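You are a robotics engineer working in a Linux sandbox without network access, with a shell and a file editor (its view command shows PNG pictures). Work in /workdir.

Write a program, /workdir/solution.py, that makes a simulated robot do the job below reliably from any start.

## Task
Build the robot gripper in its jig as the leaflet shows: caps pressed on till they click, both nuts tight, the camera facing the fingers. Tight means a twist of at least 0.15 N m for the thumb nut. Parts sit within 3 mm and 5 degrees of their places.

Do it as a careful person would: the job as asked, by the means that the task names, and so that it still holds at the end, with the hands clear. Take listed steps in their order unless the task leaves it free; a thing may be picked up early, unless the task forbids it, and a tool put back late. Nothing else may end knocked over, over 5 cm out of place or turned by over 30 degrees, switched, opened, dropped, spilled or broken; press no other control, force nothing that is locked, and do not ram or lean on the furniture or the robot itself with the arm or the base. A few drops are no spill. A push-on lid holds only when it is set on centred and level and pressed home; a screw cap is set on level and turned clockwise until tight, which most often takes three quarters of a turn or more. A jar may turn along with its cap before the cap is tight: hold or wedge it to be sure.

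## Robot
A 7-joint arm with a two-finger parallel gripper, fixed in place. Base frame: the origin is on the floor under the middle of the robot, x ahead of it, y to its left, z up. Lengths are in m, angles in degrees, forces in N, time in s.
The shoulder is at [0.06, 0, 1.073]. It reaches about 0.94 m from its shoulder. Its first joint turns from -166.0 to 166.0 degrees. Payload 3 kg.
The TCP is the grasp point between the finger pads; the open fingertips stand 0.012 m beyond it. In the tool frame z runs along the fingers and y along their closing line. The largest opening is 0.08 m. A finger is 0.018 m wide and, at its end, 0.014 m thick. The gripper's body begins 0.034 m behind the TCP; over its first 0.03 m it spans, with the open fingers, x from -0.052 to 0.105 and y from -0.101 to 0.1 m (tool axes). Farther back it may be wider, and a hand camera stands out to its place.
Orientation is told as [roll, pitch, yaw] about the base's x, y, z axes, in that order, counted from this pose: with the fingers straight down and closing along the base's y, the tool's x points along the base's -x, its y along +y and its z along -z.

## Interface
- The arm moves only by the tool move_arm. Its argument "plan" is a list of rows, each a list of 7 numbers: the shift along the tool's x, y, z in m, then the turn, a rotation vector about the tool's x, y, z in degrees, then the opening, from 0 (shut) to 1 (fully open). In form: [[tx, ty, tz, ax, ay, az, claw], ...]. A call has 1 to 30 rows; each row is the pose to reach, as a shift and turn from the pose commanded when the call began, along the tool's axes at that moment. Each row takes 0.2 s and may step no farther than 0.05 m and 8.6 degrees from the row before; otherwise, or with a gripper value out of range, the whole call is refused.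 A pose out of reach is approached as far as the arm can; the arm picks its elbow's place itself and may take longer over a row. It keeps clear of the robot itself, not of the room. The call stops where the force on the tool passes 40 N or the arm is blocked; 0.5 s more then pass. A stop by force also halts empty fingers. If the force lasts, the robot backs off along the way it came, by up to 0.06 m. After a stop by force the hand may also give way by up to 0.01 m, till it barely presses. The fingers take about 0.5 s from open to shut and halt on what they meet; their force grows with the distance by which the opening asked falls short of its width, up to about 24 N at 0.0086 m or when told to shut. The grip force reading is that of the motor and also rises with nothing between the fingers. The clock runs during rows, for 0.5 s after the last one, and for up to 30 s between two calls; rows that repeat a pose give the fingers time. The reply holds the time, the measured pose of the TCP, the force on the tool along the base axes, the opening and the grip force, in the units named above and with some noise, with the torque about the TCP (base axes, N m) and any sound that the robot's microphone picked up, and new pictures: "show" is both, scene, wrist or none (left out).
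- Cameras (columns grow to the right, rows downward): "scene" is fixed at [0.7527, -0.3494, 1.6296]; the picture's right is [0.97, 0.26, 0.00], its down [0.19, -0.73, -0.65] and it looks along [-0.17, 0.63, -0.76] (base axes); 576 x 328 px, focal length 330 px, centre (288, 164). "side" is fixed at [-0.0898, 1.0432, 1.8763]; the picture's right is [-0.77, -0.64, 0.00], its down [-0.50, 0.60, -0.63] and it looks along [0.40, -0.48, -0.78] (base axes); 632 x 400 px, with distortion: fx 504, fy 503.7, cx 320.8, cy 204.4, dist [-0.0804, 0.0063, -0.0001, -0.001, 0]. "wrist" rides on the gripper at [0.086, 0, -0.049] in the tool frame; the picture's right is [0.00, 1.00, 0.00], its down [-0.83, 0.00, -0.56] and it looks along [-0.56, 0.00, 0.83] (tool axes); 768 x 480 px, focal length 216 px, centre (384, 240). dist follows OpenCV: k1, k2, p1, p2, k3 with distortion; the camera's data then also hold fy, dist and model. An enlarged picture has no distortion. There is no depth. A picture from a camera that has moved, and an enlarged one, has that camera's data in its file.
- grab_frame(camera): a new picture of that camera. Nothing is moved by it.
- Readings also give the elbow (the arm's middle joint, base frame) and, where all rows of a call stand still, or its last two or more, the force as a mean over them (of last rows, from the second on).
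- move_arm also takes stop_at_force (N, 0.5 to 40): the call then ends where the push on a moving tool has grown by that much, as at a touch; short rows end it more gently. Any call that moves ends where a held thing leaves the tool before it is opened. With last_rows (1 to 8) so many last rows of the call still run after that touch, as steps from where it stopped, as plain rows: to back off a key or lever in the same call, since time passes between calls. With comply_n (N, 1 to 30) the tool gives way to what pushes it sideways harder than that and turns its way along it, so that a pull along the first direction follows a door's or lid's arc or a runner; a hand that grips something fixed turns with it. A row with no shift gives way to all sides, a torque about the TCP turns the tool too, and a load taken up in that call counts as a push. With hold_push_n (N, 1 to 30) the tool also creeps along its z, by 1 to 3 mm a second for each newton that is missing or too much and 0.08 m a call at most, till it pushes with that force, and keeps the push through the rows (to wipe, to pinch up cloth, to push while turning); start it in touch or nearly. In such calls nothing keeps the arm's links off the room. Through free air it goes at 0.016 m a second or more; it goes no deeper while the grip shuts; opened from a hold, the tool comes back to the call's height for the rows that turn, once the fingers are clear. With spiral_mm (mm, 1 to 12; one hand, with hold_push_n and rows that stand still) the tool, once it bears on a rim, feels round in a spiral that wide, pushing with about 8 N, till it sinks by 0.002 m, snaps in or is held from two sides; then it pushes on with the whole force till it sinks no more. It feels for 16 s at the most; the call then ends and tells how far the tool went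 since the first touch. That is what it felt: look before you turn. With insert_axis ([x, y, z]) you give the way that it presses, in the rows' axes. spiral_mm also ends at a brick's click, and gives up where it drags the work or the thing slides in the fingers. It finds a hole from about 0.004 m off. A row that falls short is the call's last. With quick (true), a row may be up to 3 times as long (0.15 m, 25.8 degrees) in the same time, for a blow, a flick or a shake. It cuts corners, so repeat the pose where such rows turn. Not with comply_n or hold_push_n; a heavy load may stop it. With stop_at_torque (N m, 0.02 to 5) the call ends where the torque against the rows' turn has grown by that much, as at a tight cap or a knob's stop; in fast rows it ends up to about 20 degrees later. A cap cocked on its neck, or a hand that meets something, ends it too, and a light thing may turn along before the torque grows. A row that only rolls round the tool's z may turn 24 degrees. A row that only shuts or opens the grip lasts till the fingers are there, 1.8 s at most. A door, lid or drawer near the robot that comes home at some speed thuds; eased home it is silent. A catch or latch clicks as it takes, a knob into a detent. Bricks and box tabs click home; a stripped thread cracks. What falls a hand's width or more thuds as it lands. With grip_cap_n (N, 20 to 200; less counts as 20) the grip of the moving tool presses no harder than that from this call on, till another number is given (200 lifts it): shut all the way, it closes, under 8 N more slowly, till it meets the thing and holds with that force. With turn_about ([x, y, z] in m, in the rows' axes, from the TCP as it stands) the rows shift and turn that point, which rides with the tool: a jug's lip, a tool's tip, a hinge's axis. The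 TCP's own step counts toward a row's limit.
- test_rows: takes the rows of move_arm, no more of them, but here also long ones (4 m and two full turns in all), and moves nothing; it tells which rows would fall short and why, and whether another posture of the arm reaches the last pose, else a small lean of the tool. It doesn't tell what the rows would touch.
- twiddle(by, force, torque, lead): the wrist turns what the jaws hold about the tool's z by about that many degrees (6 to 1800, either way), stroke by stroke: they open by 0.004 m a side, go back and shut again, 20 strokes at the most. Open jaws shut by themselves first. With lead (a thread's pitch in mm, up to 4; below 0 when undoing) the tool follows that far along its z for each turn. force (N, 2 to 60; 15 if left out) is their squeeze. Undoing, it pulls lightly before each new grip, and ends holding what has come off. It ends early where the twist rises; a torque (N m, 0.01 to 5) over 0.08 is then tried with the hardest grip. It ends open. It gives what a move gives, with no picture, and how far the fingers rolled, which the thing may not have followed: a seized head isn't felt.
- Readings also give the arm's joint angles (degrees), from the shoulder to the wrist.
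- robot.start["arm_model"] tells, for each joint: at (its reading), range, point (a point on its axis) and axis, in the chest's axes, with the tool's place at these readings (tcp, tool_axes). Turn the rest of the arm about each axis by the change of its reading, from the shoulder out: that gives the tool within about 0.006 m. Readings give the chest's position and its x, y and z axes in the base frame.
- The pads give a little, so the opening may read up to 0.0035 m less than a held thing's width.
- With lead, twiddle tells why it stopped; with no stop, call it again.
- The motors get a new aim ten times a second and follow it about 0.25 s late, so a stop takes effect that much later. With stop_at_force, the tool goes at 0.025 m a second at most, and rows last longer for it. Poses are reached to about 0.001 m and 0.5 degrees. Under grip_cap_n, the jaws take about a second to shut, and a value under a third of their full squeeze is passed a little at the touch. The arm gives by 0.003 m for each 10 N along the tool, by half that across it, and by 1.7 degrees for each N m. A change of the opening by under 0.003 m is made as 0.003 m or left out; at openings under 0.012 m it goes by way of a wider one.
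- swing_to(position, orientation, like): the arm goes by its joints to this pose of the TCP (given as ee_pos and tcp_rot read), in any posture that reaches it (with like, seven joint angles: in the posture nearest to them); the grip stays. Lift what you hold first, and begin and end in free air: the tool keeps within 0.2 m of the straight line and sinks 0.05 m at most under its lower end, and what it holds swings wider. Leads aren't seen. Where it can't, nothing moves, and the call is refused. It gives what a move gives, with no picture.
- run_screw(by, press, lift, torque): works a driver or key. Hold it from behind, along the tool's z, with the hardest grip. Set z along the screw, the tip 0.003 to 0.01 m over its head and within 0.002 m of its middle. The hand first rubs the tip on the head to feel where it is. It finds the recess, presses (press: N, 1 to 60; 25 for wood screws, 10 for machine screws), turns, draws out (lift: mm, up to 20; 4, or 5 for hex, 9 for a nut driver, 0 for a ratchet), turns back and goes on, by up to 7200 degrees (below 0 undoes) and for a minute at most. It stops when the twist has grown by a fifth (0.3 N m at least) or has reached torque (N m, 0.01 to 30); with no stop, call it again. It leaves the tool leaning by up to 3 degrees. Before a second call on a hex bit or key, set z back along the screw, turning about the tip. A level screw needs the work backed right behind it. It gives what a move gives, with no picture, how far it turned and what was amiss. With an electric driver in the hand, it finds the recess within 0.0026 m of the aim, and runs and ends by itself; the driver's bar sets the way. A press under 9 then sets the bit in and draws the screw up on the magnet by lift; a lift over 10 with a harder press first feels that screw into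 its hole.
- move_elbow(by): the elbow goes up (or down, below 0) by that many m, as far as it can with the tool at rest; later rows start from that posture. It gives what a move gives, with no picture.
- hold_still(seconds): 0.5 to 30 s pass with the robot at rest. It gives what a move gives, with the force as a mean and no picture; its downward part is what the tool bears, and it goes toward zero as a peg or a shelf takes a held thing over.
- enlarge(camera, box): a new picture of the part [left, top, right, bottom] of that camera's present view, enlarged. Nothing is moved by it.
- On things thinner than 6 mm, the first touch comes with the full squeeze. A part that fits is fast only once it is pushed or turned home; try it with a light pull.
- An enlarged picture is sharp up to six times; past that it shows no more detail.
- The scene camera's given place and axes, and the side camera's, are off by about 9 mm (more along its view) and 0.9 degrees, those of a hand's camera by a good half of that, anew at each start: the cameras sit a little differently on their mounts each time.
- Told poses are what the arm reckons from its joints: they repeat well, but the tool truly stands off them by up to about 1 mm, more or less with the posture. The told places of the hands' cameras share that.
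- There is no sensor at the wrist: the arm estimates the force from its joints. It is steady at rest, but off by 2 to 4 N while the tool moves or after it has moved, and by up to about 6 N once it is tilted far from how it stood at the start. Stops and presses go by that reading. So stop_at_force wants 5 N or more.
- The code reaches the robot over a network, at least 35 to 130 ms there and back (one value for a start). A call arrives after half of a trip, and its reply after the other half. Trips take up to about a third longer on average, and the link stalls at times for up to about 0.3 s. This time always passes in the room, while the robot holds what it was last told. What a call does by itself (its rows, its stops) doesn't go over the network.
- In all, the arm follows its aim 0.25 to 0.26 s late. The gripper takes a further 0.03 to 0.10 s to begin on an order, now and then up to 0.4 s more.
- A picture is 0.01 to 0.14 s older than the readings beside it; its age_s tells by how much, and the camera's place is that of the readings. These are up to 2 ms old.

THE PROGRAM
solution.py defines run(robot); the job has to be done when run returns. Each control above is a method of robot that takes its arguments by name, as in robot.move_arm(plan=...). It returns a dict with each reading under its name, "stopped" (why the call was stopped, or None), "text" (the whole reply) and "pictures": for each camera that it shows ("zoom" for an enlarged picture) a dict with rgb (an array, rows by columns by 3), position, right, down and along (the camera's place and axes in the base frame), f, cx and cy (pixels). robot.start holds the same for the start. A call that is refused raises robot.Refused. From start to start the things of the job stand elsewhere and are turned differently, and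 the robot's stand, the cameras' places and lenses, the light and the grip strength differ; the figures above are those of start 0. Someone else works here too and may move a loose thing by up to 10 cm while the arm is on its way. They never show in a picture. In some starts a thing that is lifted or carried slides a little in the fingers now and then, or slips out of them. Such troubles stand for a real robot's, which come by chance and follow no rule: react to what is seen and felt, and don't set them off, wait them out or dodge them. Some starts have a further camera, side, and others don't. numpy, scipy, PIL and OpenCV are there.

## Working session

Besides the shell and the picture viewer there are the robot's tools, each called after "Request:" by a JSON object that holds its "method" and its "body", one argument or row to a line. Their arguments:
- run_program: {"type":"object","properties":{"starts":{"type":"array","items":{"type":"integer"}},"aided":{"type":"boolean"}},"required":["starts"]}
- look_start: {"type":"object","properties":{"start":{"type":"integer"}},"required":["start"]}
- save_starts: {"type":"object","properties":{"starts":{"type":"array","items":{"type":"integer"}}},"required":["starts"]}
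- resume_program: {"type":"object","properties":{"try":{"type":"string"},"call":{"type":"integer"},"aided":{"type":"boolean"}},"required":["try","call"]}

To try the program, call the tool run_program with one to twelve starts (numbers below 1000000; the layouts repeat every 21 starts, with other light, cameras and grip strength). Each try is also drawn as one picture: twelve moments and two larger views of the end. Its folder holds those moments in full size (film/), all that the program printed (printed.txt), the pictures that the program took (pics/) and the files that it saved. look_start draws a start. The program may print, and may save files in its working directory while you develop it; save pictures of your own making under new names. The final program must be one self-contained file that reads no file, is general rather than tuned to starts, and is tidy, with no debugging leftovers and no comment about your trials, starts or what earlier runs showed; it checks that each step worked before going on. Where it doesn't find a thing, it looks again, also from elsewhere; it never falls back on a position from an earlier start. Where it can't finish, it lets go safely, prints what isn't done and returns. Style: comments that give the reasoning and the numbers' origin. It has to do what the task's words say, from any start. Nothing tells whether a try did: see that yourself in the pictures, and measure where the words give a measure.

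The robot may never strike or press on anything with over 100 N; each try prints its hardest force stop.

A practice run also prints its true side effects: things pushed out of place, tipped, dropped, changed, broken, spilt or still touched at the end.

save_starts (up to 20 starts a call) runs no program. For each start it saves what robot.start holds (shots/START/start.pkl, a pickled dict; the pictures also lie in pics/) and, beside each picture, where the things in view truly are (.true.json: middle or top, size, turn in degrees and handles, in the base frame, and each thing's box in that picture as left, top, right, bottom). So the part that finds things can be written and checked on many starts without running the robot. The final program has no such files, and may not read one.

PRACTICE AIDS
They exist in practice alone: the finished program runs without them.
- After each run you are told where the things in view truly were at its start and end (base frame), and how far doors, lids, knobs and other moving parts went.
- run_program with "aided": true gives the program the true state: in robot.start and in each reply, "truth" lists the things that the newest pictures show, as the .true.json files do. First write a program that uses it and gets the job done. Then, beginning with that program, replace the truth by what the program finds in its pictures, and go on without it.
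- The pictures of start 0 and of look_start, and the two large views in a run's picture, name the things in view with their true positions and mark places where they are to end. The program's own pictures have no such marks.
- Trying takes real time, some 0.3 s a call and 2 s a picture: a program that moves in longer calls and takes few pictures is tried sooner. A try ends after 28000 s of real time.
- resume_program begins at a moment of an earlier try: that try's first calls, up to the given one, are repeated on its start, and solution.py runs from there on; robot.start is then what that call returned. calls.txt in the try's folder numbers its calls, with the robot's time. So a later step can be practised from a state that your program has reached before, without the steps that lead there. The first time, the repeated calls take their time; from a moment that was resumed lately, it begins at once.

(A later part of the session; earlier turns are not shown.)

```bash
cd /workdir; ls; for f in src/*.py; do echo "=== $f"; cat $f; done
```

```text
cal0.npy
cal_a.py
dev.py
lib0.py
meas.py
mont.py
pfit.pkl
pfit.py
pics
pmodels.py
runs
shots
solution.py
src
start0
truth.py
v
=== src/00_head.py
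import functools
import math

import cv2
import numpy as np
from scipy.spatial import ConvexHull
from scipy.spatial.transform import Rotation


=== src/10_geom.py
# ---------------------------------------------------------------- poses
# Inside the program lengths are in mm and angles in degrees; a pose is a 4 x 4 matrix.

def pose(x=0.0, y=0.0, z=0.0, yaw=0.0):
    c, s = math.cos(math.radians(yaw)), math.sin(math.radians(yaw))
    return np.array([[c, -s, 0, x], [s, c, 0, y], [0, 0, 1, z], [0, 0, 0, 1.0]])


def twist(v):
    """The pose of a shift v[:3] and a rotation vector v[3:]."""
    T = np.eye(4)
    T[:3, :3] = cv2.Rodrigues(np.radians(np.asarray(v[3:6], float)))[0]
    T[:3, 3] = v[:3]
    return T


def untwist(T):
    return np.r_[T[:3, 3], Rotation.from_matrix(T[:3, :3]).as_rotvec(degrees=True)]


def inv(T):
    out = np.eye(4)
    out[:3, :3] = T[:3, :3].T
    out[:3, 3] = -T[:3, :3].T @ T[:3, 3]
    return out


def apply(T, points):
    return np.asarray(points, float) @ T[:3, :3].T + T[:3, 3]


def wrap(angle, period=360.0):
    return (angle + period / 2) % period - period / 2


def yaw_of(T):
    return math.degrees(math.atan2(T[1, 0], T[0, 0]))


def tilt_of(T):
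    return math.degrees(math.acos(np.clip(T[2, 2], -1, 1)))


def heading(angle):
    return np.array([math.cos(math.radians(angle)), math.sin(math.radians(angle))])


# ---------------------------------------------------------------- shapes
# A shape is a set of convex solids, each given by its corner points, and of rims (the edges of holes).

def ring(x, y, r, n=24, phase=0.0):
    a = np.radians(phase + np.arange(n) * 360.0 / n)
    return np.c_[x + r * np.cos(a), y + r * np.sin(a)]


def rect(x0, x1, y0, y1):
    return np.array([[x0, y0], [x1, y0], [x1, y1], [x0, y1]], float)


def rounded(outline, r):
    """A counter-clockwise convex outline with its corners rounded to radius r."""
    outline, out = np.asarray(outline, float), []
    for k, p in enumerate(outline):
        d0, d1 = p - outline[k - 1], outline[(k + 1) % len(outline)] - p
        a0 = math.degrees(math.atan2(-d0[0], d0[1]))
        turn = (math.degrees(math.atan2(-d1[0], d1[1])) - a0) % 360
        centre = p - heading(a0 + turn / 2) * r / math.cos(math.radians(turn / 2))
        out += [centre + r * heading(a0 + turn * t) for t in np.linspace(0, 1, 6)]
    return np.array(out)


def level(outline, z):
    return np.c_[outline, np.full(len(outline), float(z))]


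def prism(outline, z0, z1):
    return np.r_[level(outline, z0), level(outline, z1)]


def box(x0, x1, y0, y1, z0, z1):
    return prism(rect(x0, x1, y0, y1), z0, z1)


def rod(x, y, r, z0, z1):
    return prism(ring(x, y, r), z0, z1)


def pin(x, y, r, z0, z1, taper, bevel):
    """A rod whose last `taper` mm narrow by `bevel` mm all round."""
    return np.r_[rod(x, y, r, z0, z1 - taper), level(ring(x, y, r - bevel), z1)]


def lying_rod(r, y0, y1, z):
    return rod(0, z, r, y0, y1)[:, [0, 2, 1]]


class Shape:
    """Solids and rims, with their edges cut into samples that can be looked for in a picture."""

    def __init__(self, solids, rims=()):
        self.colours = [colour for colour, _ in solids]
        self.solids = [np.asarray(points, float) for _, points in solids]
        self.corners = np.concatenate(self.solids + list(rims))
        self.centres = np.array([(s.min(0) + s.max(0)) / 2 for s in self.solids])
        self.radii = np.array([np.linalg.norm(s - c, axis=1).max() for s, c in zip(self.solids, self.centres)])
        self.planes, edges, first = [], [], 0
        for k, points in enumerate(self.solids):
            hull = ConvexHull(points)
            self.planes.append(np.unique(hull.equations.round(5), axis=0))
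            normals = hull.equations[:, :3]
            for i, neighbours in enumerate(hull.neighbors):
                for corner, j in enumerate(neighbours):
                    if j > i and normals[i] @ normals[j] < 0.9999:
                        a, b = np.delete(hull.simplices[i], corner) + first
                        edges.append((a, b, k, normals[i], normals[j]))
            first += len(points)
        for rim in rims:
            for i, p in enumerate(rim):
                j = (i + 1) % len(rim)
                inward = np.cross([0, 0, 1], rim[j] - p)
                edges.append((first + i, first + j, -1, np.array([0, 0, 1.0]), inward / np.linalg.norm(inward)))
            first += len(rim)
        self._sample(*(np.array(column) for column in zip(*edges)))

    def _sample(self, a, b, owner, n1, n2):
        length = np.linalg.norm(self.corners[b] - self.corners[a], axis=1)
        step = np.clip(np.ptp(self.corners, axis=0).max() / 90, 0.5, 1.5)
        count = np.maximum(1, np.round(length / step)).astype(int)
        e = np.repeat(np.arange(len(a)), count)
        t = (np.concatenate([np.arange(n) for n in count]) + 0.5) / count[e]
        a, b, owner, n1, n2 = a[e], b[e], owner[e], n1[e], n2[e]
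        along = self.corners[b] - self.corners[a]
        points = self.corners[a] + along * t[:, None]
        # Where two solids join flush, or one is sunk in the other, there is no edge to be seen.
        cos = (n1 * n2).sum(1, keepdims=True)
        sin = np.sqrt(np.maximum(1 - cos ** 2, 1e-6))
        covered1 = self.contains(points + 0.1 * n1 - 0.1 * (n2 - cos * n1) / sin)
        covered2 = self.contains(points + 0.1 * n2 - 0.1 * (n1 - cos * n2) / sin)
        crease = (covered1 ^ covered2) & self.contains(points + 0.1 * (n1 + n2))
        keep = (owner < 0) | ~(covered1 | covered2) | crease
        self.ends, self.share, self.owner = np.c_[a, b][keep], t[keep], owner[keep]
        self.points, self.tangents = points[keep], (along / length[e, None])[keep]
        self.n1, self.n2, self.crease = n1[keep], n2[keep], crease[keep]
        self.sharp = cos[keep, 0] < 0.8      # flatter edges belong to a round face and show only in outline

    def contains(self, points, margin=0.0):
        inside = np.zeros(len(points), bool)
        for planes, centre, radius in zip(self.planes, self.centres, self.radii):
            near = np.flatnonzero(((points - centre) ** 2).sum(1) < (radius + margin) ** 2)
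            inside[near] |= (points[near] @ planes[:, :3].T + planes[:, 3]).max(1) < margin
        return inside

    def hides(self, eye, points, margin):
        """Which points does this shape, grown by margin, hide from the eye?"""
        rays = points - eye
        reach = np.linalg.norm(rays, axis=1)
        rays = rays / reach[:, None]
        offsets = self.centres - eye
        near = (offsets ** 2).sum(1) - (rays @ offsets.T) ** 2 < (self.radii + abs(margin)) ** 2
        hidden = np.zeros(len(points), bool)
        for k in np.flatnonzero(near.any(0)):
            if self.colours[k] == "clear":
                continue
            i = np.flatnonzero(near[:, k] & ~hidden)
            planes = self.planes[k]
            slope = rays[i] @ planes[:, :3].T
            cut = (margin - planes[:, :3] @ eye - planes[:, 3]) / np.where(np.abs(slope) < 1e-9, 1e-9, slope)
            enter = np.where(slope <= -1e-9, cut, 0).max(1)
            leave = np.where(slope > -1e-9, cut, np.inf).min(1)
            hidden[i] = (enter < leave) & (enter < reach[i] - 0.3 - 3 * max(margin, 0))
        return hidden


=== src/20_shapes.py
# ---------------------------------------------------------------- the kit
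# All sizes were measured from close pictures of the parts. The jig's axes: origin on the table between the two
# gear pivots, y toward the fingertips, x toward the orange side. A part's origin lies in its underside.

LINK = 55.0                                  # from a link's pivot to its pin
LINK_ANGLE = 50.0                            # the angle at which the jig's cradles hold the right-hand links
GEAR_PIVOT, GUIDE_PIVOT = (18.0, 0.0), (10.0, 34.0)
STUD = (42.5, -22.0)
JIG_PINS = ((-40.0, -50.0), (42.0, -50.0))
SLOT = (22.9, 82.7)                          # the middle of a finger's T-slot, from its first hole


def mirrored(points, side):
    return np.asarray(points, float) * (side, 1, 1)


def jig_shape():
    solids = [("grey", box(-83.9, 83.9, -101, 148.8, 0, 8.3)), ("grey", box(-15.9, 15.9, 22, 42, 8.3, 31.4))]
    for side, (x, y) in zip((-1, 1), JIG_PINS):
        solids += [("grey", box(x - 7.85, x + 7.85, -57.7, 3.7, 8.3, 31.4)),
                   ("steel", pin(x, y, 3, 31.4, 40.8, 2.2, 1.1)),
                   ("grey", mirrored(box(27.25, 38.75, 116.4, 133.7, 8.3, 63), side))]
        for pivot in (GEAR_PIVOT, GUIDE_PIVOT):
            cradle = [box(-5.8, 5.8, -12.2, 12.2, 8.3, 52.8)]
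            cradle += [np.r_[box(-5.2, 5.2, 7.75 * s, 12.2 * s, 52.8, 58.1),
                             level(rect(-5.2, 5.2, 8.6 * s, 11.3 * s), 59.3)] for s in (-1, 1)]
            T = pose(*pivot, 0, LINK_ANGLE) @ pose(53.05)
            solids += [("grey", mirrored(apply(T, points), side)) for points in cradle]
    return Shape(solids)


def plate_outline(back):
    return rounded([(-50.95, back), (50.95, back), (50.95, 2), (21, 44.9), (-21, 44.9), (-50.95, 2)], 5.35)


def frame_shape():
    solids = [("black", prism(plate_outline(-60), 0, 8)), ("black", box(-15.6, 15.6, -59.4, -50.75, 8, 29.6)),
              ("steel", lying_rod(12.1, -73.9, -59.4, 16.3)), ("steel", lying_rod(15.95, -81.6, -73.9, 16.3))]
    for side in (-1, 1):
        for x, y in (GEAR_PIVOT, GUIDE_PIVOT):
            solids += [("black", rod(side * x, y, 6.95, 8, 21.4)), ("steel", pin(side * x, y, 3, 21.4, 49, 2.2, 1.15))]
        x, y = STUD
        solids += [("steel", rod(side * x, y, 4.95, 8, 42)), ("steel", pin(side * x, y, 2.45, 42, 59, 1.4, 1))]
    holes = [level(ring(x, y, 3.4, 8, 22.5), 8) for x, y in JIG_PINS]
    return Shape(solids, holes + [level(rect(-12.4, 28.4, -40.4, -19.6), 8)])


def servo_shape():
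    case = np.r_[level(rect(-18.8, 18.8, -8.85, 8.85), 0), box(-19.8, 19.8, -9.85, 9.85, 1.5, 37.75)]
    shaft = np.r_[box(7, 13, -3, 3, 39.3, 48.5), level(rect(8, 12, -2, 2), 50.1)]
    return Shape([("black", case), ("black", box(-25.8, 25.8, -8.8, 8.8, 26.5, 29)),
                  ("black", rod(10, 0, 6.85, 37.75, 39.3)), ("yellow", shaft)])


def teeth(colour, angles, root, pitch, height):
    """Teeth of module 2 that reach 1.8 mm past the pitch circle."""
    flank = np.array([(root - 1, 1.8), (pitch, 1.2), (pitch + 1.8, 0.48)])
    return [(colour, apply(pose(yaw=a), prism(np.r_[flank, flank * (1, -1)], 0, height))) for a in angles]


def pinion_shape():
    solids = [("yellow", rod(0, 0, 9.5, 0, 9.9)), ("yellow", rod(0, 0, 8, 9.9, 18.7))]
    return Shape(solids + teeth("yellow", range(0, 360, 30), 9.5, 12, 8.6), [level(rect(-3.3, 3.3, -3.3, 3.3), 18.7)])


def link_shape(colour, tooth_angles=()):
    solids = [(colour, prism(np.r_[ring(0, 0, 6.95), ring(LINK, 0, 6.95)], 0, 9.75)),
              (colour, rod(0, 0, 7.03, 9.75, 20)), ("steel", pin(LINK, 0, 4, 9.75, 27, 2.1, 1.2))]
    if tooth_angles:
        solids += [(colour, rod(0, 0, 15.4, 0, 9.75))] + teeth(colour, tooth_angles, 15.4, 18, 9.5)
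    return Shape(solids, [level(ring(0, 0, 3.15), 20)])


def finger_shape(colour, side):
    """The blue finger (side 1) or its mirror image, the orange one (side -1)."""
    solids = [prism(np.r_[ring(0, 0, 8), ring(8, 34, 8)], 0, 10),
              prism(np.r_[ring(8, 34, 8), ring(21.3, 66.1, 8)], 0, 10),
              box(13.4, 29.15, 65.8, 99.5, 0, 2.8), box(13.4, 20, 65.8, 99.5, 2.8, 16.9)]
    for end, s in ((65.8, -1), (99.5, 1)):
        solids += [box(20, 26, end, SLOT[1] + 9.3 * s, 2.8, 16.9), box(26, 29.15, end, SLOT[1] + 5.4 * s, 2.8, 16.9)]
    holes = [level(ring(side * x, y, 4.6, 8, 22.5), 10) for x, y in ((0, 0), (8, 34))]
    return Shape([(colour, mirrored(points, side)) for points in solids], holes)


def pad_shape():
    """The origin is under the middle of the T-foot; the ribbed red face looks along -x."""
    foot = np.r_[box(-2.5, 2.5, -9, 9, 1.8, 18.2), box(-1.65, 1.65, -8.15, 8.15, 0, 20)]
    ribs = [("red", box(-13.7, -12.8, y - 1.1, y + 1.1, 1, 19)) for y in np.linspace(-12.3, 12.3, 6)]
    return Shape([("red", box(-12.8, -7, -15.7, 15.7, 0.3, 19.7)), ("black", box(-7, -2.5, -4.1, 4.1, 0, 20)),
                  ("black", foot)] + ribs)


def cap_shape():
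    return Shape([("black", np.r_[rod(0, 0, 7.97, 0, 10.8), level(ring(0, 0, 7.65), 11.55),
                                  level(ring(0, 0, 6.9), 11.9)])])


def cover_shape():
    holes = [level(ring(side * x, y, r, 8, 22.5), 5.9) for side in (-1, 1)
             for (x, y), r in ((GEAR_PIVOT, 3.9), (GUIDE_PIVOT, 3.9), (STUD, 3.3))]
    return Shape([("clear", prism(plate_outline(-42), 0, 5.9)), ("black", box(-12.8, 12.8, 8.2, 25.85, 5.9, 19.85))],
                 holes + [level(rect(-6.4, 6.4, 12.65, 21.4), 19.85)])


def camera_shape():
    """The lens looks along y."""
    case = [level(rounded(rect(-14.95 + inset, 14.95 - inset, -9 + inset, 9 - inset), 2.02 - inset), z)
            for inset, rise in ((2, 0), (1, 0.27), (0.27, 1), (0, 2)) for z in (11.85 + rise, 36.1 - rise)]
    peg = np.r_[level(rect(-5.2, 5.2, -3.1, 3.1), 0), box(-6, 6, -4, 4, 1.5, 11.85)]
    return Shape([("teal", np.concatenate(case)), ("black", lying_rod(7.9, 9, 14.8, 24.1)), ("black", peg)])


def nut_shape():
    wheel = np.r_[rod(0, 0, 10.8, 3.9, 12.7), rod(0, 0, 10.1, 3.2, 13.5)]
    return Shape([("yellow", wheel), ("yellow", rod(0, 0, 6.3, 0, 3.2))], [level(ring(0, 0, 2.7), 13.5)])


def holder_shape():
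    """A small stand that is screwed to the table and takes no part in the job."""
    return Shape([("grey", box(-34.9, 34.9, -19.85, 19.85, 0, 7.55)), ("grey", box(-13.95, 13.95, -10.9, 10.9, 7.55, 21.7))],
                 [level(rect(-6.6, 6.6, -4.6, 4.6), 21.7)])


@functools.lru_cache(maxsize=64)
def jaws_shape(width):
    """The robot's own fingers at this opening, in the tool's axes."""
    tip = [np.r_[level(rect(-8.75, 8.75, 0, 8.15), -5.45), level(rect(-5.75, 5.75, 0, 10.9), 12)],
           np.r_[level(rect(-9.85, 9.85, 8.15, 14.2), -5.45), level(rect(-5.8, 5.8, 10.9, 14.95), 12)],
           np.r_[level(rect(-9.85, 9.85, 8.15, 14.2), -5.45), level(rect(-10.15, 10.15, 19.2, 27.9), -26)]]
    return Shape([(colour, (points + (0, width / 2, 0)) * (1, side, 1))
                  for side in (-1, 1) for colour, points in zip(("black", "grey", "grey"), tip)])


=== src/30_fit.py
# ---------------------------------------------------------------- fitting shapes to pictures

class Picture:
    """A picture of the hand's camera, with the tool's pose and the camera's told pose when it was taken."""

    def __init__(self, data, width=80.0):
        self.rgb, self.f, self.cx, self.cy = data["rgb"], data["f"], data["cx"] - 0.5, data["cy"] - 0.5
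        self.told = np.eye(4)
        u, _, vt = np.linalg.svd(np.stack([data["right"], data["down"], data["along"]], 1))
        self.told[:3, :3], self.told[:3, 3] = u @ vt, 1000 * np.asarray(data["position"])
        self.tool = self.told @ inv(CAMERA_MOUNT)
        self.camera = self.told
        self.width = width
        self.size = np.array(self.rgb.shape[1::-1])
        self._blurred = {}

    def blurred(self, sigma):
        """The picture with its shadows lifted (black parts have edges too) and blurred by about sigma pixels."""
        step = max(0, round(2 * math.log2(max(sigma, 0.1))))
        if step not in self._blurred:
            lifted = np.sqrt((self.rgb.astype(np.float32) + 8) / 263)
            self._blurred[step] = cv2.GaussianBlur(lifted, (0, 0), 0.9 * 2 ** (step / 2))
        return self._blurred[step]

    def pixels(self, seen):
        """Where points given in the camera's axes lie in the picture."""
        return seen[..., :2] * (self.f / np.maximum(seen[..., 2:], 1.0)) + (self.cx, self.cy)

    def project(self, points):
        return self.pixels(apply(inv(self.camera), points))

    def ray(self, u, v):
        return self.camera[:3, :3] @ [(u - self.cx) / self.f, (v - self.cy) / self.f, 1.0]

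    def on_level(self, u, v, z):
        ray = self.ray(u, v)
        return self.camera[:3, 3] + ray * (z - self.camera[2, 3]) / ray[2]

    def inside(self, uv, margin=0.0):
        return ((uv >= margin) & (uv <= self.size - 1 - margin)).all(-1)


def sample(image, uv):
    """The image's colours at an array of positions."""
    flat = uv.reshape(-1, 2).astype(np.float32)
    grid = np.r_[flat, np.zeros((-len(flat) % 1024, 2), np.float32)].reshape(-1, 1024, 2)
    out = cv2.remap(image, grid, None, cv2.INTER_LINEAR, borderMode=cv2.BORDER_REPLICATE)
    return out.reshape(grid.shape[0] * 1024, -1)[:len(flat)].reshape(*uv.shape[:-1], -1)


class Edges:
    """The edge samples of a shape that a picture should show. T and the blockers' poses are in the camera's axes."""

    def __init__(self, picture, shape, T, blockers=(), most=700):
        eye = inv(T)[:3, 3]
        view = eye - shape.points
        view /= np.linalg.norm(view, axis=1, keepdims=True)
        a, b = (shape.n1 * view).sum(1), (shape.n2 * view).sum(1)
        i = np.flatnonzero(np.where(shape.sharp, np.maximum(a, b) > 0.05, a * b < 0))
        seen = apply(T, shape.points[i])
        i = i[(seen[:, 2] > 20) & picture.inside(picture.pixels(seen), 4)]
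        i = i[~shape.hides(eye, shape.points[i], -0.03)]
        for other, U in blockers:
            back = inv(U)
            i = i[~other.hides(back[:3, 3], apply(back @ T, shape.points[i]), 0.3)]
        if len(i) > most:
            i = i[np.linspace(0, len(i) - 1, most).astype(int)]
        self.picture, self.index, self.points = picture, i, shape.points[i]
        self.outline = (a * b < 0)[i] & ~shape.crease[i]
        self.tangents = shape.tangents[i]
        self.aim(T)

    def aim(self, T):
        seen = apply(T, self.points)
        self.uv = self.picture.pixels(seen)
        along = self.picture.pixels(seen + 0.1 * self.tangents @ T[:3, :3].T) - self.uv
        self.along = along / np.maximum(np.linalg.norm(along, axis=1, keepdims=True), 1e-9)
        self.across = self.along[:, ::-1] * (1, -1)
        self.scale = self.picture.f / float(np.median(seen[:, 2])) if len(seen) else 1.0     # pixels per mm

    def match(self, reach):
        """Look across each sample, up to reach mm, for the nearest clear step in colour."""
        span = max(reach * self.scale, 2.5)
        step = max(span / 10, 0.8)
        n = int(span / step) + 2
        offsets = np.arange(-n, n + 1) * step
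        line = self.uv[:, None] + offsets[:, None] * self.across[:, None]
        image = self.picture.blurred(step * 0.8)
        profile = sum(sample(image, line + side * 1.8 * step * self.along[:, None]) for side in (-1, 0, 1)) / 3
        slope = np.linalg.norm(profile[:, 2:] - profile[:, :-2], axis=2)
        mid, rows = slope[:, 1:-1], np.arange(len(slope))
        floor = max(0.008, 2.0 * float(np.percentile(slope, 25)))
        peak = (mid >= slope[:, :-2]) & (mid > slope[:, 2:]) & (mid > floor)
        score = peak * np.sqrt(mid) * np.exp(-0.7 * (offsets[2:-2] / span) ** 2)
        k = score.argmax(1)
        left, top, right = slope[rows, k], slope[rows, k + 1], slope[rows, k + 2]
        shift = offsets[k + 2] + step * np.clip(0.5 * (right - left) / np.maximum(2 * top - left - right, 1e-9), -1, 1)
        self.found = self.uv + shift[:, None] * self.across
        self.weight = peak[rows, k] * np.clip(top / (floor + 0.04), 0, 1) * np.where(self.outline, 1.0, 0.5)

    def misses(self, T):
        """By how many mm each sample misses the step that was found for it."""
        return ((self.picture.pixels(apply(T, self.points)) - self.found) * self.across).sum(1) / self.scale


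class Fit:
    """Moves shapes until their edges lie on the pictures' edges.

    sights: (picture, shape, place, blockers), where place(x) is the shape's pose in the camera's axes.
    spread: how far each of the unknowns x may be from zero. reaches: the search widths in mm, wide to narrow.
    Results: x, its standard error, and support: the share of the outline that was found where it should be.
    """

    def __init__(self, sights, spread, reaches=(2.0, 1.2, 0.7, 0.45), start=None):
        spread = np.asarray(spread, float)
        free = np.flatnonzero(spread > 0)
        x = np.zeros(len(spread)) if start is None else np.array(start, float)
        prior = np.diag(1 / spread[free] ** 2)
        normal, self.seen, self.support, self.count = prior, [], 0.0, 0
        for reach in reaches:
            self.seen = [(Edges(picture, shape, place(x), blockers), place)
                         for picture, shape, place, blockers in sights]
            self.seen = [(edges, place) for edges, place in self.seen if len(edges.points) > 5]
            if not self.seen:
                break
            for edges, _ in self.seen:
                edges.match(reach)
            weight = np.concatenate([edges.weight for edges, _ in self.seen])
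            width = np.concatenate([np.full(len(edges.points), max(reach / 3, 0.7 / edges.scale))
                                    for edges, _ in self.seen])
            base = self._misses(x)
            slopes = np.stack([(self._misses(x + 0.01 * np.eye(len(x))[k]) - base) / 0.01 for k in free], 1)
            move = np.zeros(len(free))
            for _ in range(6):
                # Neighbouring samples err alike, so each counts as only a part of a measurement.
                w = 0.3 * weight / width ** 2 / (1 + ((base + slopes @ move) / width) ** 2) ** 2
                normal = slopes.T @ (w[:, None] * slopes) + prior
                move = -np.linalg.solve(normal, slopes.T @ (w * base) + prior @ x[free])
            x[free] += move
            outline = np.concatenate([edges.outline for edges, _ in self.seen])
            hit = (weight > 0) & (np.abs(self._misses(x)) < np.maximum(0.3, 1.4 * width))
            self.support, self.count = float(hit[outline].sum() / max(outline.sum(), 1)), int(hit.sum())
        self.x, self.error = x, np.zeros(len(x))
        self.error[free] = np.sqrt(np.diag(np.linalg.inv(normal)))

    def _misses(self, x):
        return np.concatenate([edges.misses(place(x)) for edges, place in self.seen])
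```

```bash
cd /workdir; cat dev.py mont.py lib0.py truth.py; ls runs runs/004_start0 runs/005_start0 shots/0 shots/0/pics v | head -150
```

```text
import sys,pickle,glob,json,time
import numpy as np
np.set_printoptions(suppress=True,linewidth=200,precision=2)
def load(*names):
    g={}
    src=''
    for n in names: src+=open(glob.glob(f'/workdir/src/{n}*.py')[0]).read()
    exec(compile(src,'src','exec'),g); return g
def overlay(g,pic,items,blockers=(),crop=None,gam=0.55,zoom=1):
    import cv2
    im=(255*(pic.rgb[...,::-1]/255.)**gam).astype(np.uint8).copy()
    if zoom!=1: im=cv2.resize(im,None,fx=zoom,fy=zoom,interpolation=cv2.INTER_CUBIC)
    inv=g['inv']; C=inv(pic.camera)
    for k,(shape,T) in enumerate(items):
        bl=[(s,C@U) for s,U in list(blockers)+[it for j,it in enumerate(items) if j!=k]]
        e=g['Edges'](pic,shape,C@T,bl,most=3000)
        for (u,v),o in zip(e.uv,e.outline):
            u,v=int(round((u+.5)*zoom-.5)),int(round((v+.5)*zoom-.5))
            if 0<=u<im.shape[1] and 0<=v<im.shape[0]: im[v,u]=(0,0,255) if o else (255,0,255)
    return im
import sys, cv2, numpy as np
def mont(files, out, cols=3, w=None, labels=True):
    ims=[cv2.imread(f) if isinstance(f,str) else f for f in files]
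    if w: ims=[cv2.resize(i,(w,int(i.shape[0]*w/i.shape[1])),interpolation=cv2.INTER_AREA if i.shape[1]>w else cv2.INTER_CUBIC) for i in ims]
    H=max(i.shape[0] for i in ims); W=max(i.shape[1] for i in ims)
    rows=(len(ims)+cols-1)//cols
    M=np.zeros((rows*H,cols*W,3),np.uint8)
    for k,i in enumerate(ims):
        r,c=divmod(k,cols); M[r*H:r*H+i.shape[0],c*W:c*W+i.shape[1]]=i
        if labels:
            t=files[k].split('/')[-1] if isinstance(files[k],str) else str(k)
            cv2.putText(M,t,(c*W+3,r*H+14),0,0.45,(0,255,255),1)
    cv2.imwrite(out,M)
if __name__=='__main__':
    mont(sys.argv[4:],sys.argv[1],int(sys.argv[2]),int(sys.argv[3]) or None)
import numpy as np, cv2, pickle
from scipy.spatial.transform import Rotation as Rot
R0=np.diag([-1.,1,-1])
def rpy2R(r): return Rot.from_euler('xyz',r,degrees=True).as_matrix()@R0
def R2rpy(R): return Rot.from_matrix(R@R0.T).as_euler('xyz',degrees=True)
def down(yaw,pitch=0): 
    return Rot.from_euler('z',yaw,degrees=True).as_matrix()@Rot.from_euler('y',pitch,degrees=True).as_matrix()@R0
class Arm:
    def __init__(s,robot):
        s.r=robot; s.last=robot.start; s.sync(); s.claw=min(1,robot.start['width']/0.08)
    def sync(s):
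        s.p=np.array(s.last['ee_pos']); s.R=rpy2R(s.last['tcp_rot'])
    def go(s,p,R=None,claw=None,step=0.045,hold=0,**kw):
        p=np.array(p,float); R=s.R if R is None else R
        if claw is not None: s.claw=claw
        d=s.R.T@(p-s.p); rv=Rot.from_matrix(s.R.T@R).as_rotvec(degrees=True)
        n=max(1,int(np.ceil(np.linalg.norm(d)/step)),int(np.ceil(np.linalg.norm(rv)/8.3)))
        rows=[[*(d*k/n),*(rv*k/n),s.claw] for k in range(1,n+1)]
        rows+= [rows[-1]]*hold
        s.last=s.r.move_arm(plan=[[float(x) for x in r] for r in rows],**kw)
        if s.last['stopped']: print('STOP',s.last['stopped']); s.sync()
        else: s.p,s.R=p,R
        return s.last
def ray(pic,u,v):
    return np.array(pic['along'])+np.array(pic['right'])*(u-pic['cx'])/pic['f']+np.array(pic['down'])*(v-pic['cy'])/pic['f']
def onz(pic,u,v,z):
    d=ray(pic,u,v); return pic['position']+d*(z-pic['position'][2])/d[2]
def proj(pic,P):
    d=np.array(P)-pic['position']; z=d@pic['along']
    return np.stack([pic['cx']+pic['f']*(d@pic['right'])/z,pic['cy']+pic['f']*(d@pic['down'])/z],-1)
CAM=np.array([0.086,0,-0.049])
def zoom_at(robot,pic,P,half):
    uv=proj(pic,P); d=(np.array(P)-pic['position'])@pic['along']
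    r=np.linalg.norm(np.array(P)-pic['position'])
    h=max(40,half*pic['f']/d*r/d); w=h*1.6
    u=min(max(uv[0],w),768-w); v=min(max(uv[1],h),480-h)
    return robot.enlarge(camera='wrist',box=[float(u-w),float(v-h),float(u+w),float(v+h)])['pictures']['zoom']
def campic(a):
    R=rpy2R(a.last['tcp_rot']); s,c=np.sin(np.radians(34.1)),np.cos(np.radians(34.1))
    return dict(position=np.array(a.last['ee_pos'])+R@CAM,right=R@[0,1,0],down=R@[-c,0,-s],along=R@[-s,0,c],f=216.3,cx=384,cy=240)
import json,glob
def truth(i):
    th={}
    for f in sorted(glob.glob(f'/workdir/shots/{i}/pics/*.true.json')):
        for t in json.load(open(f))['things']: th[(t['name'],tuple(t['centre']))]=t
    return list(th.values())
runs:
002_start1
003_start0
004_start0
005_start0
006_start0
007_start0

runs/004_start0:
calls.txt
film
film.png
pics
printed.txt
solution.py
survey0.pkl

runs/005_start0:
calls.txt
film
film.png
pics
printed.txt
solution.py
survey1.pkl

shots/0:
pics
start.pkl

shots/0/pics:
000_scene.json
000_scene.png
000_scene.true.json
000_side.json
000_side.png
000_side.true.json
000_wrist.json
000_wrist.png
000_wrist.true.json

v:
a.png
b.png
c.png
```

View /workdir/start0/pics/000_scene.png

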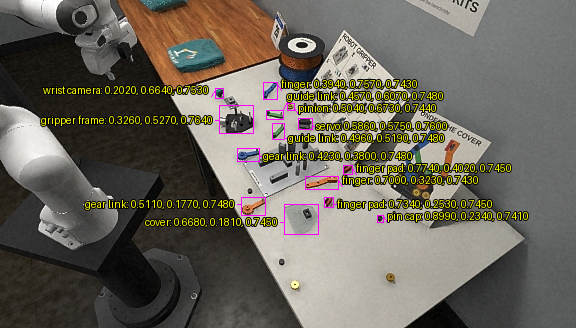

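```bash
cd /workdir; python mont.py v/a.png 4 480 $(for i in $(seq 0 19); do echo shots/$i/pics/000_scene.png; done); python mont.py v/b.png 4 480 $(for i in $(seq 0 19); do echo shots/$i/pics/000_wrist.png; done); cat shots/0/pics/000_scene.true.json | head -c 2500
```

```text
{"time_s": 0.0, "things": [{"name": "gripper frame", "centre": [0.326, 0.527, 0.764], "size": [0.102, 0.127, 0.059], "yaw": -72.0, "tilt": 0, "foot_top_z": [0.735, 0.794], "box": [219, 105, 253, 133]}, {"name": "servo", "centre": [0.586, 0.575, 0.76], "size": [0.052, 0.02, 0.05], "yaw": 7.0, "tilt": 0, "foot_top_z": [0.735, 0.785], "box": [298, 118, 312, 129]}, {"name": "pinion", "centre": [0.504, 0.673, 0.744], "size": [0.028, 0.028, 0.019], "yaw": -120.0, "tilt": 0, "foot_top_z": [0.735, 0.754], "box": [287, 103, 294, 110]}, {"name": "gear link", "centre": [0.423, 0.38, 0.748], "size": [0.082, 0.039, 0.027], "yaw": 31.0, "tilt": 0, "foot_top_z": [0.735, 0.762], "box": [237, 148, 259, 161]}, {"name": "guide link", "centre": [0.457, 0.607, 0.748], "size": [0.069, 0.014, 0.027], "yaw": -2.0, "tilt": 0, "foot_top_z": [0.735, 0.762], "box": [266, 110, 283, 119]}, {"name": "finger", "centre": [0.394, 0.757, 0.743], "size": [0.037, 0.108, 0.017], "yaw": -176.0, "tilt": 0, "foot_top_z": [0.735, 0.752], "box": [263, 82, 277, 99]}, {"name": "finger pad", "centre": [0.734, 0.253, 0.745], "size": [0.016, 0.032, 0.02], "yaw": 159.0, "tilt": 0, "foot_top_z": [0.735, 0.755], "box": [324, 197, 333, 207]}, {"name": "gear link", "centre": [0.511, 0.177, 0.748], "size": [0.082, 0.04, 0.027], "yaw": 47.0, "tilt": 0, "foot_top_z": [0.735, 0.762], "box": [241, 197, 265, 215]}, {"name": "guide link", "centre": [0.496, 0.519, 0.748], "size": [0.069, 0.014, 0.027], "yaw": 71.0, "tilt": 0, "foot_top_z": [0.735, 0.762],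 "box": [272, 123, 284, 139]}, {"name": "finger", "centre": [0.7, 0.323, 0.743], "size": [0.037, 0.108, 0.017], "yaw": -74.0, "tilt": 0, "foot_top_z": [0.735, 0.752], "box": [305, 176, 338, 189]}, {"name": "finger pad", "centre": [0.774, 0.402, 0.745], "size": [0.016, 0.032, 0.02], "yaw": 140.0, "tilt": 0, "foot_top_z": [0.735, 0.755], "box": [343, 165, 352, 174]}, {"name": "cover", "centre": [0.668, 0.181, 0.745], "size": [0.102, 0.087, 0.02], "yaw": -53.0, "tilt": 0, "foot_top_z": [0.735, 0.755], "box": [284, 204, 318, 234]}, {"name": "wrist camera", "centre": [0.202, 0.664, 0.753], "size": [0.03, 0.024, 0.036], "yaw": -116.0, "tilt": 0, "foot_top_z": [0.735, 0.771], "box": [215, 88, 223, 98]}, {"name": "pin cap", "centre": [0.481, 0.23, 0.741], "size": [0.016, 0.016, 0.012], "yaw": 2.0, "tilt": 0, "foot_top_z": [0.735, 0.747]}, {"name": "pin cap", "centre": [0.899, 0.234, 0.741], "size": [0.016, 0.016, 0.012], "yaw": 32.0, "tilt": 0, "foot_top_z": [0.735, 0.747],
```

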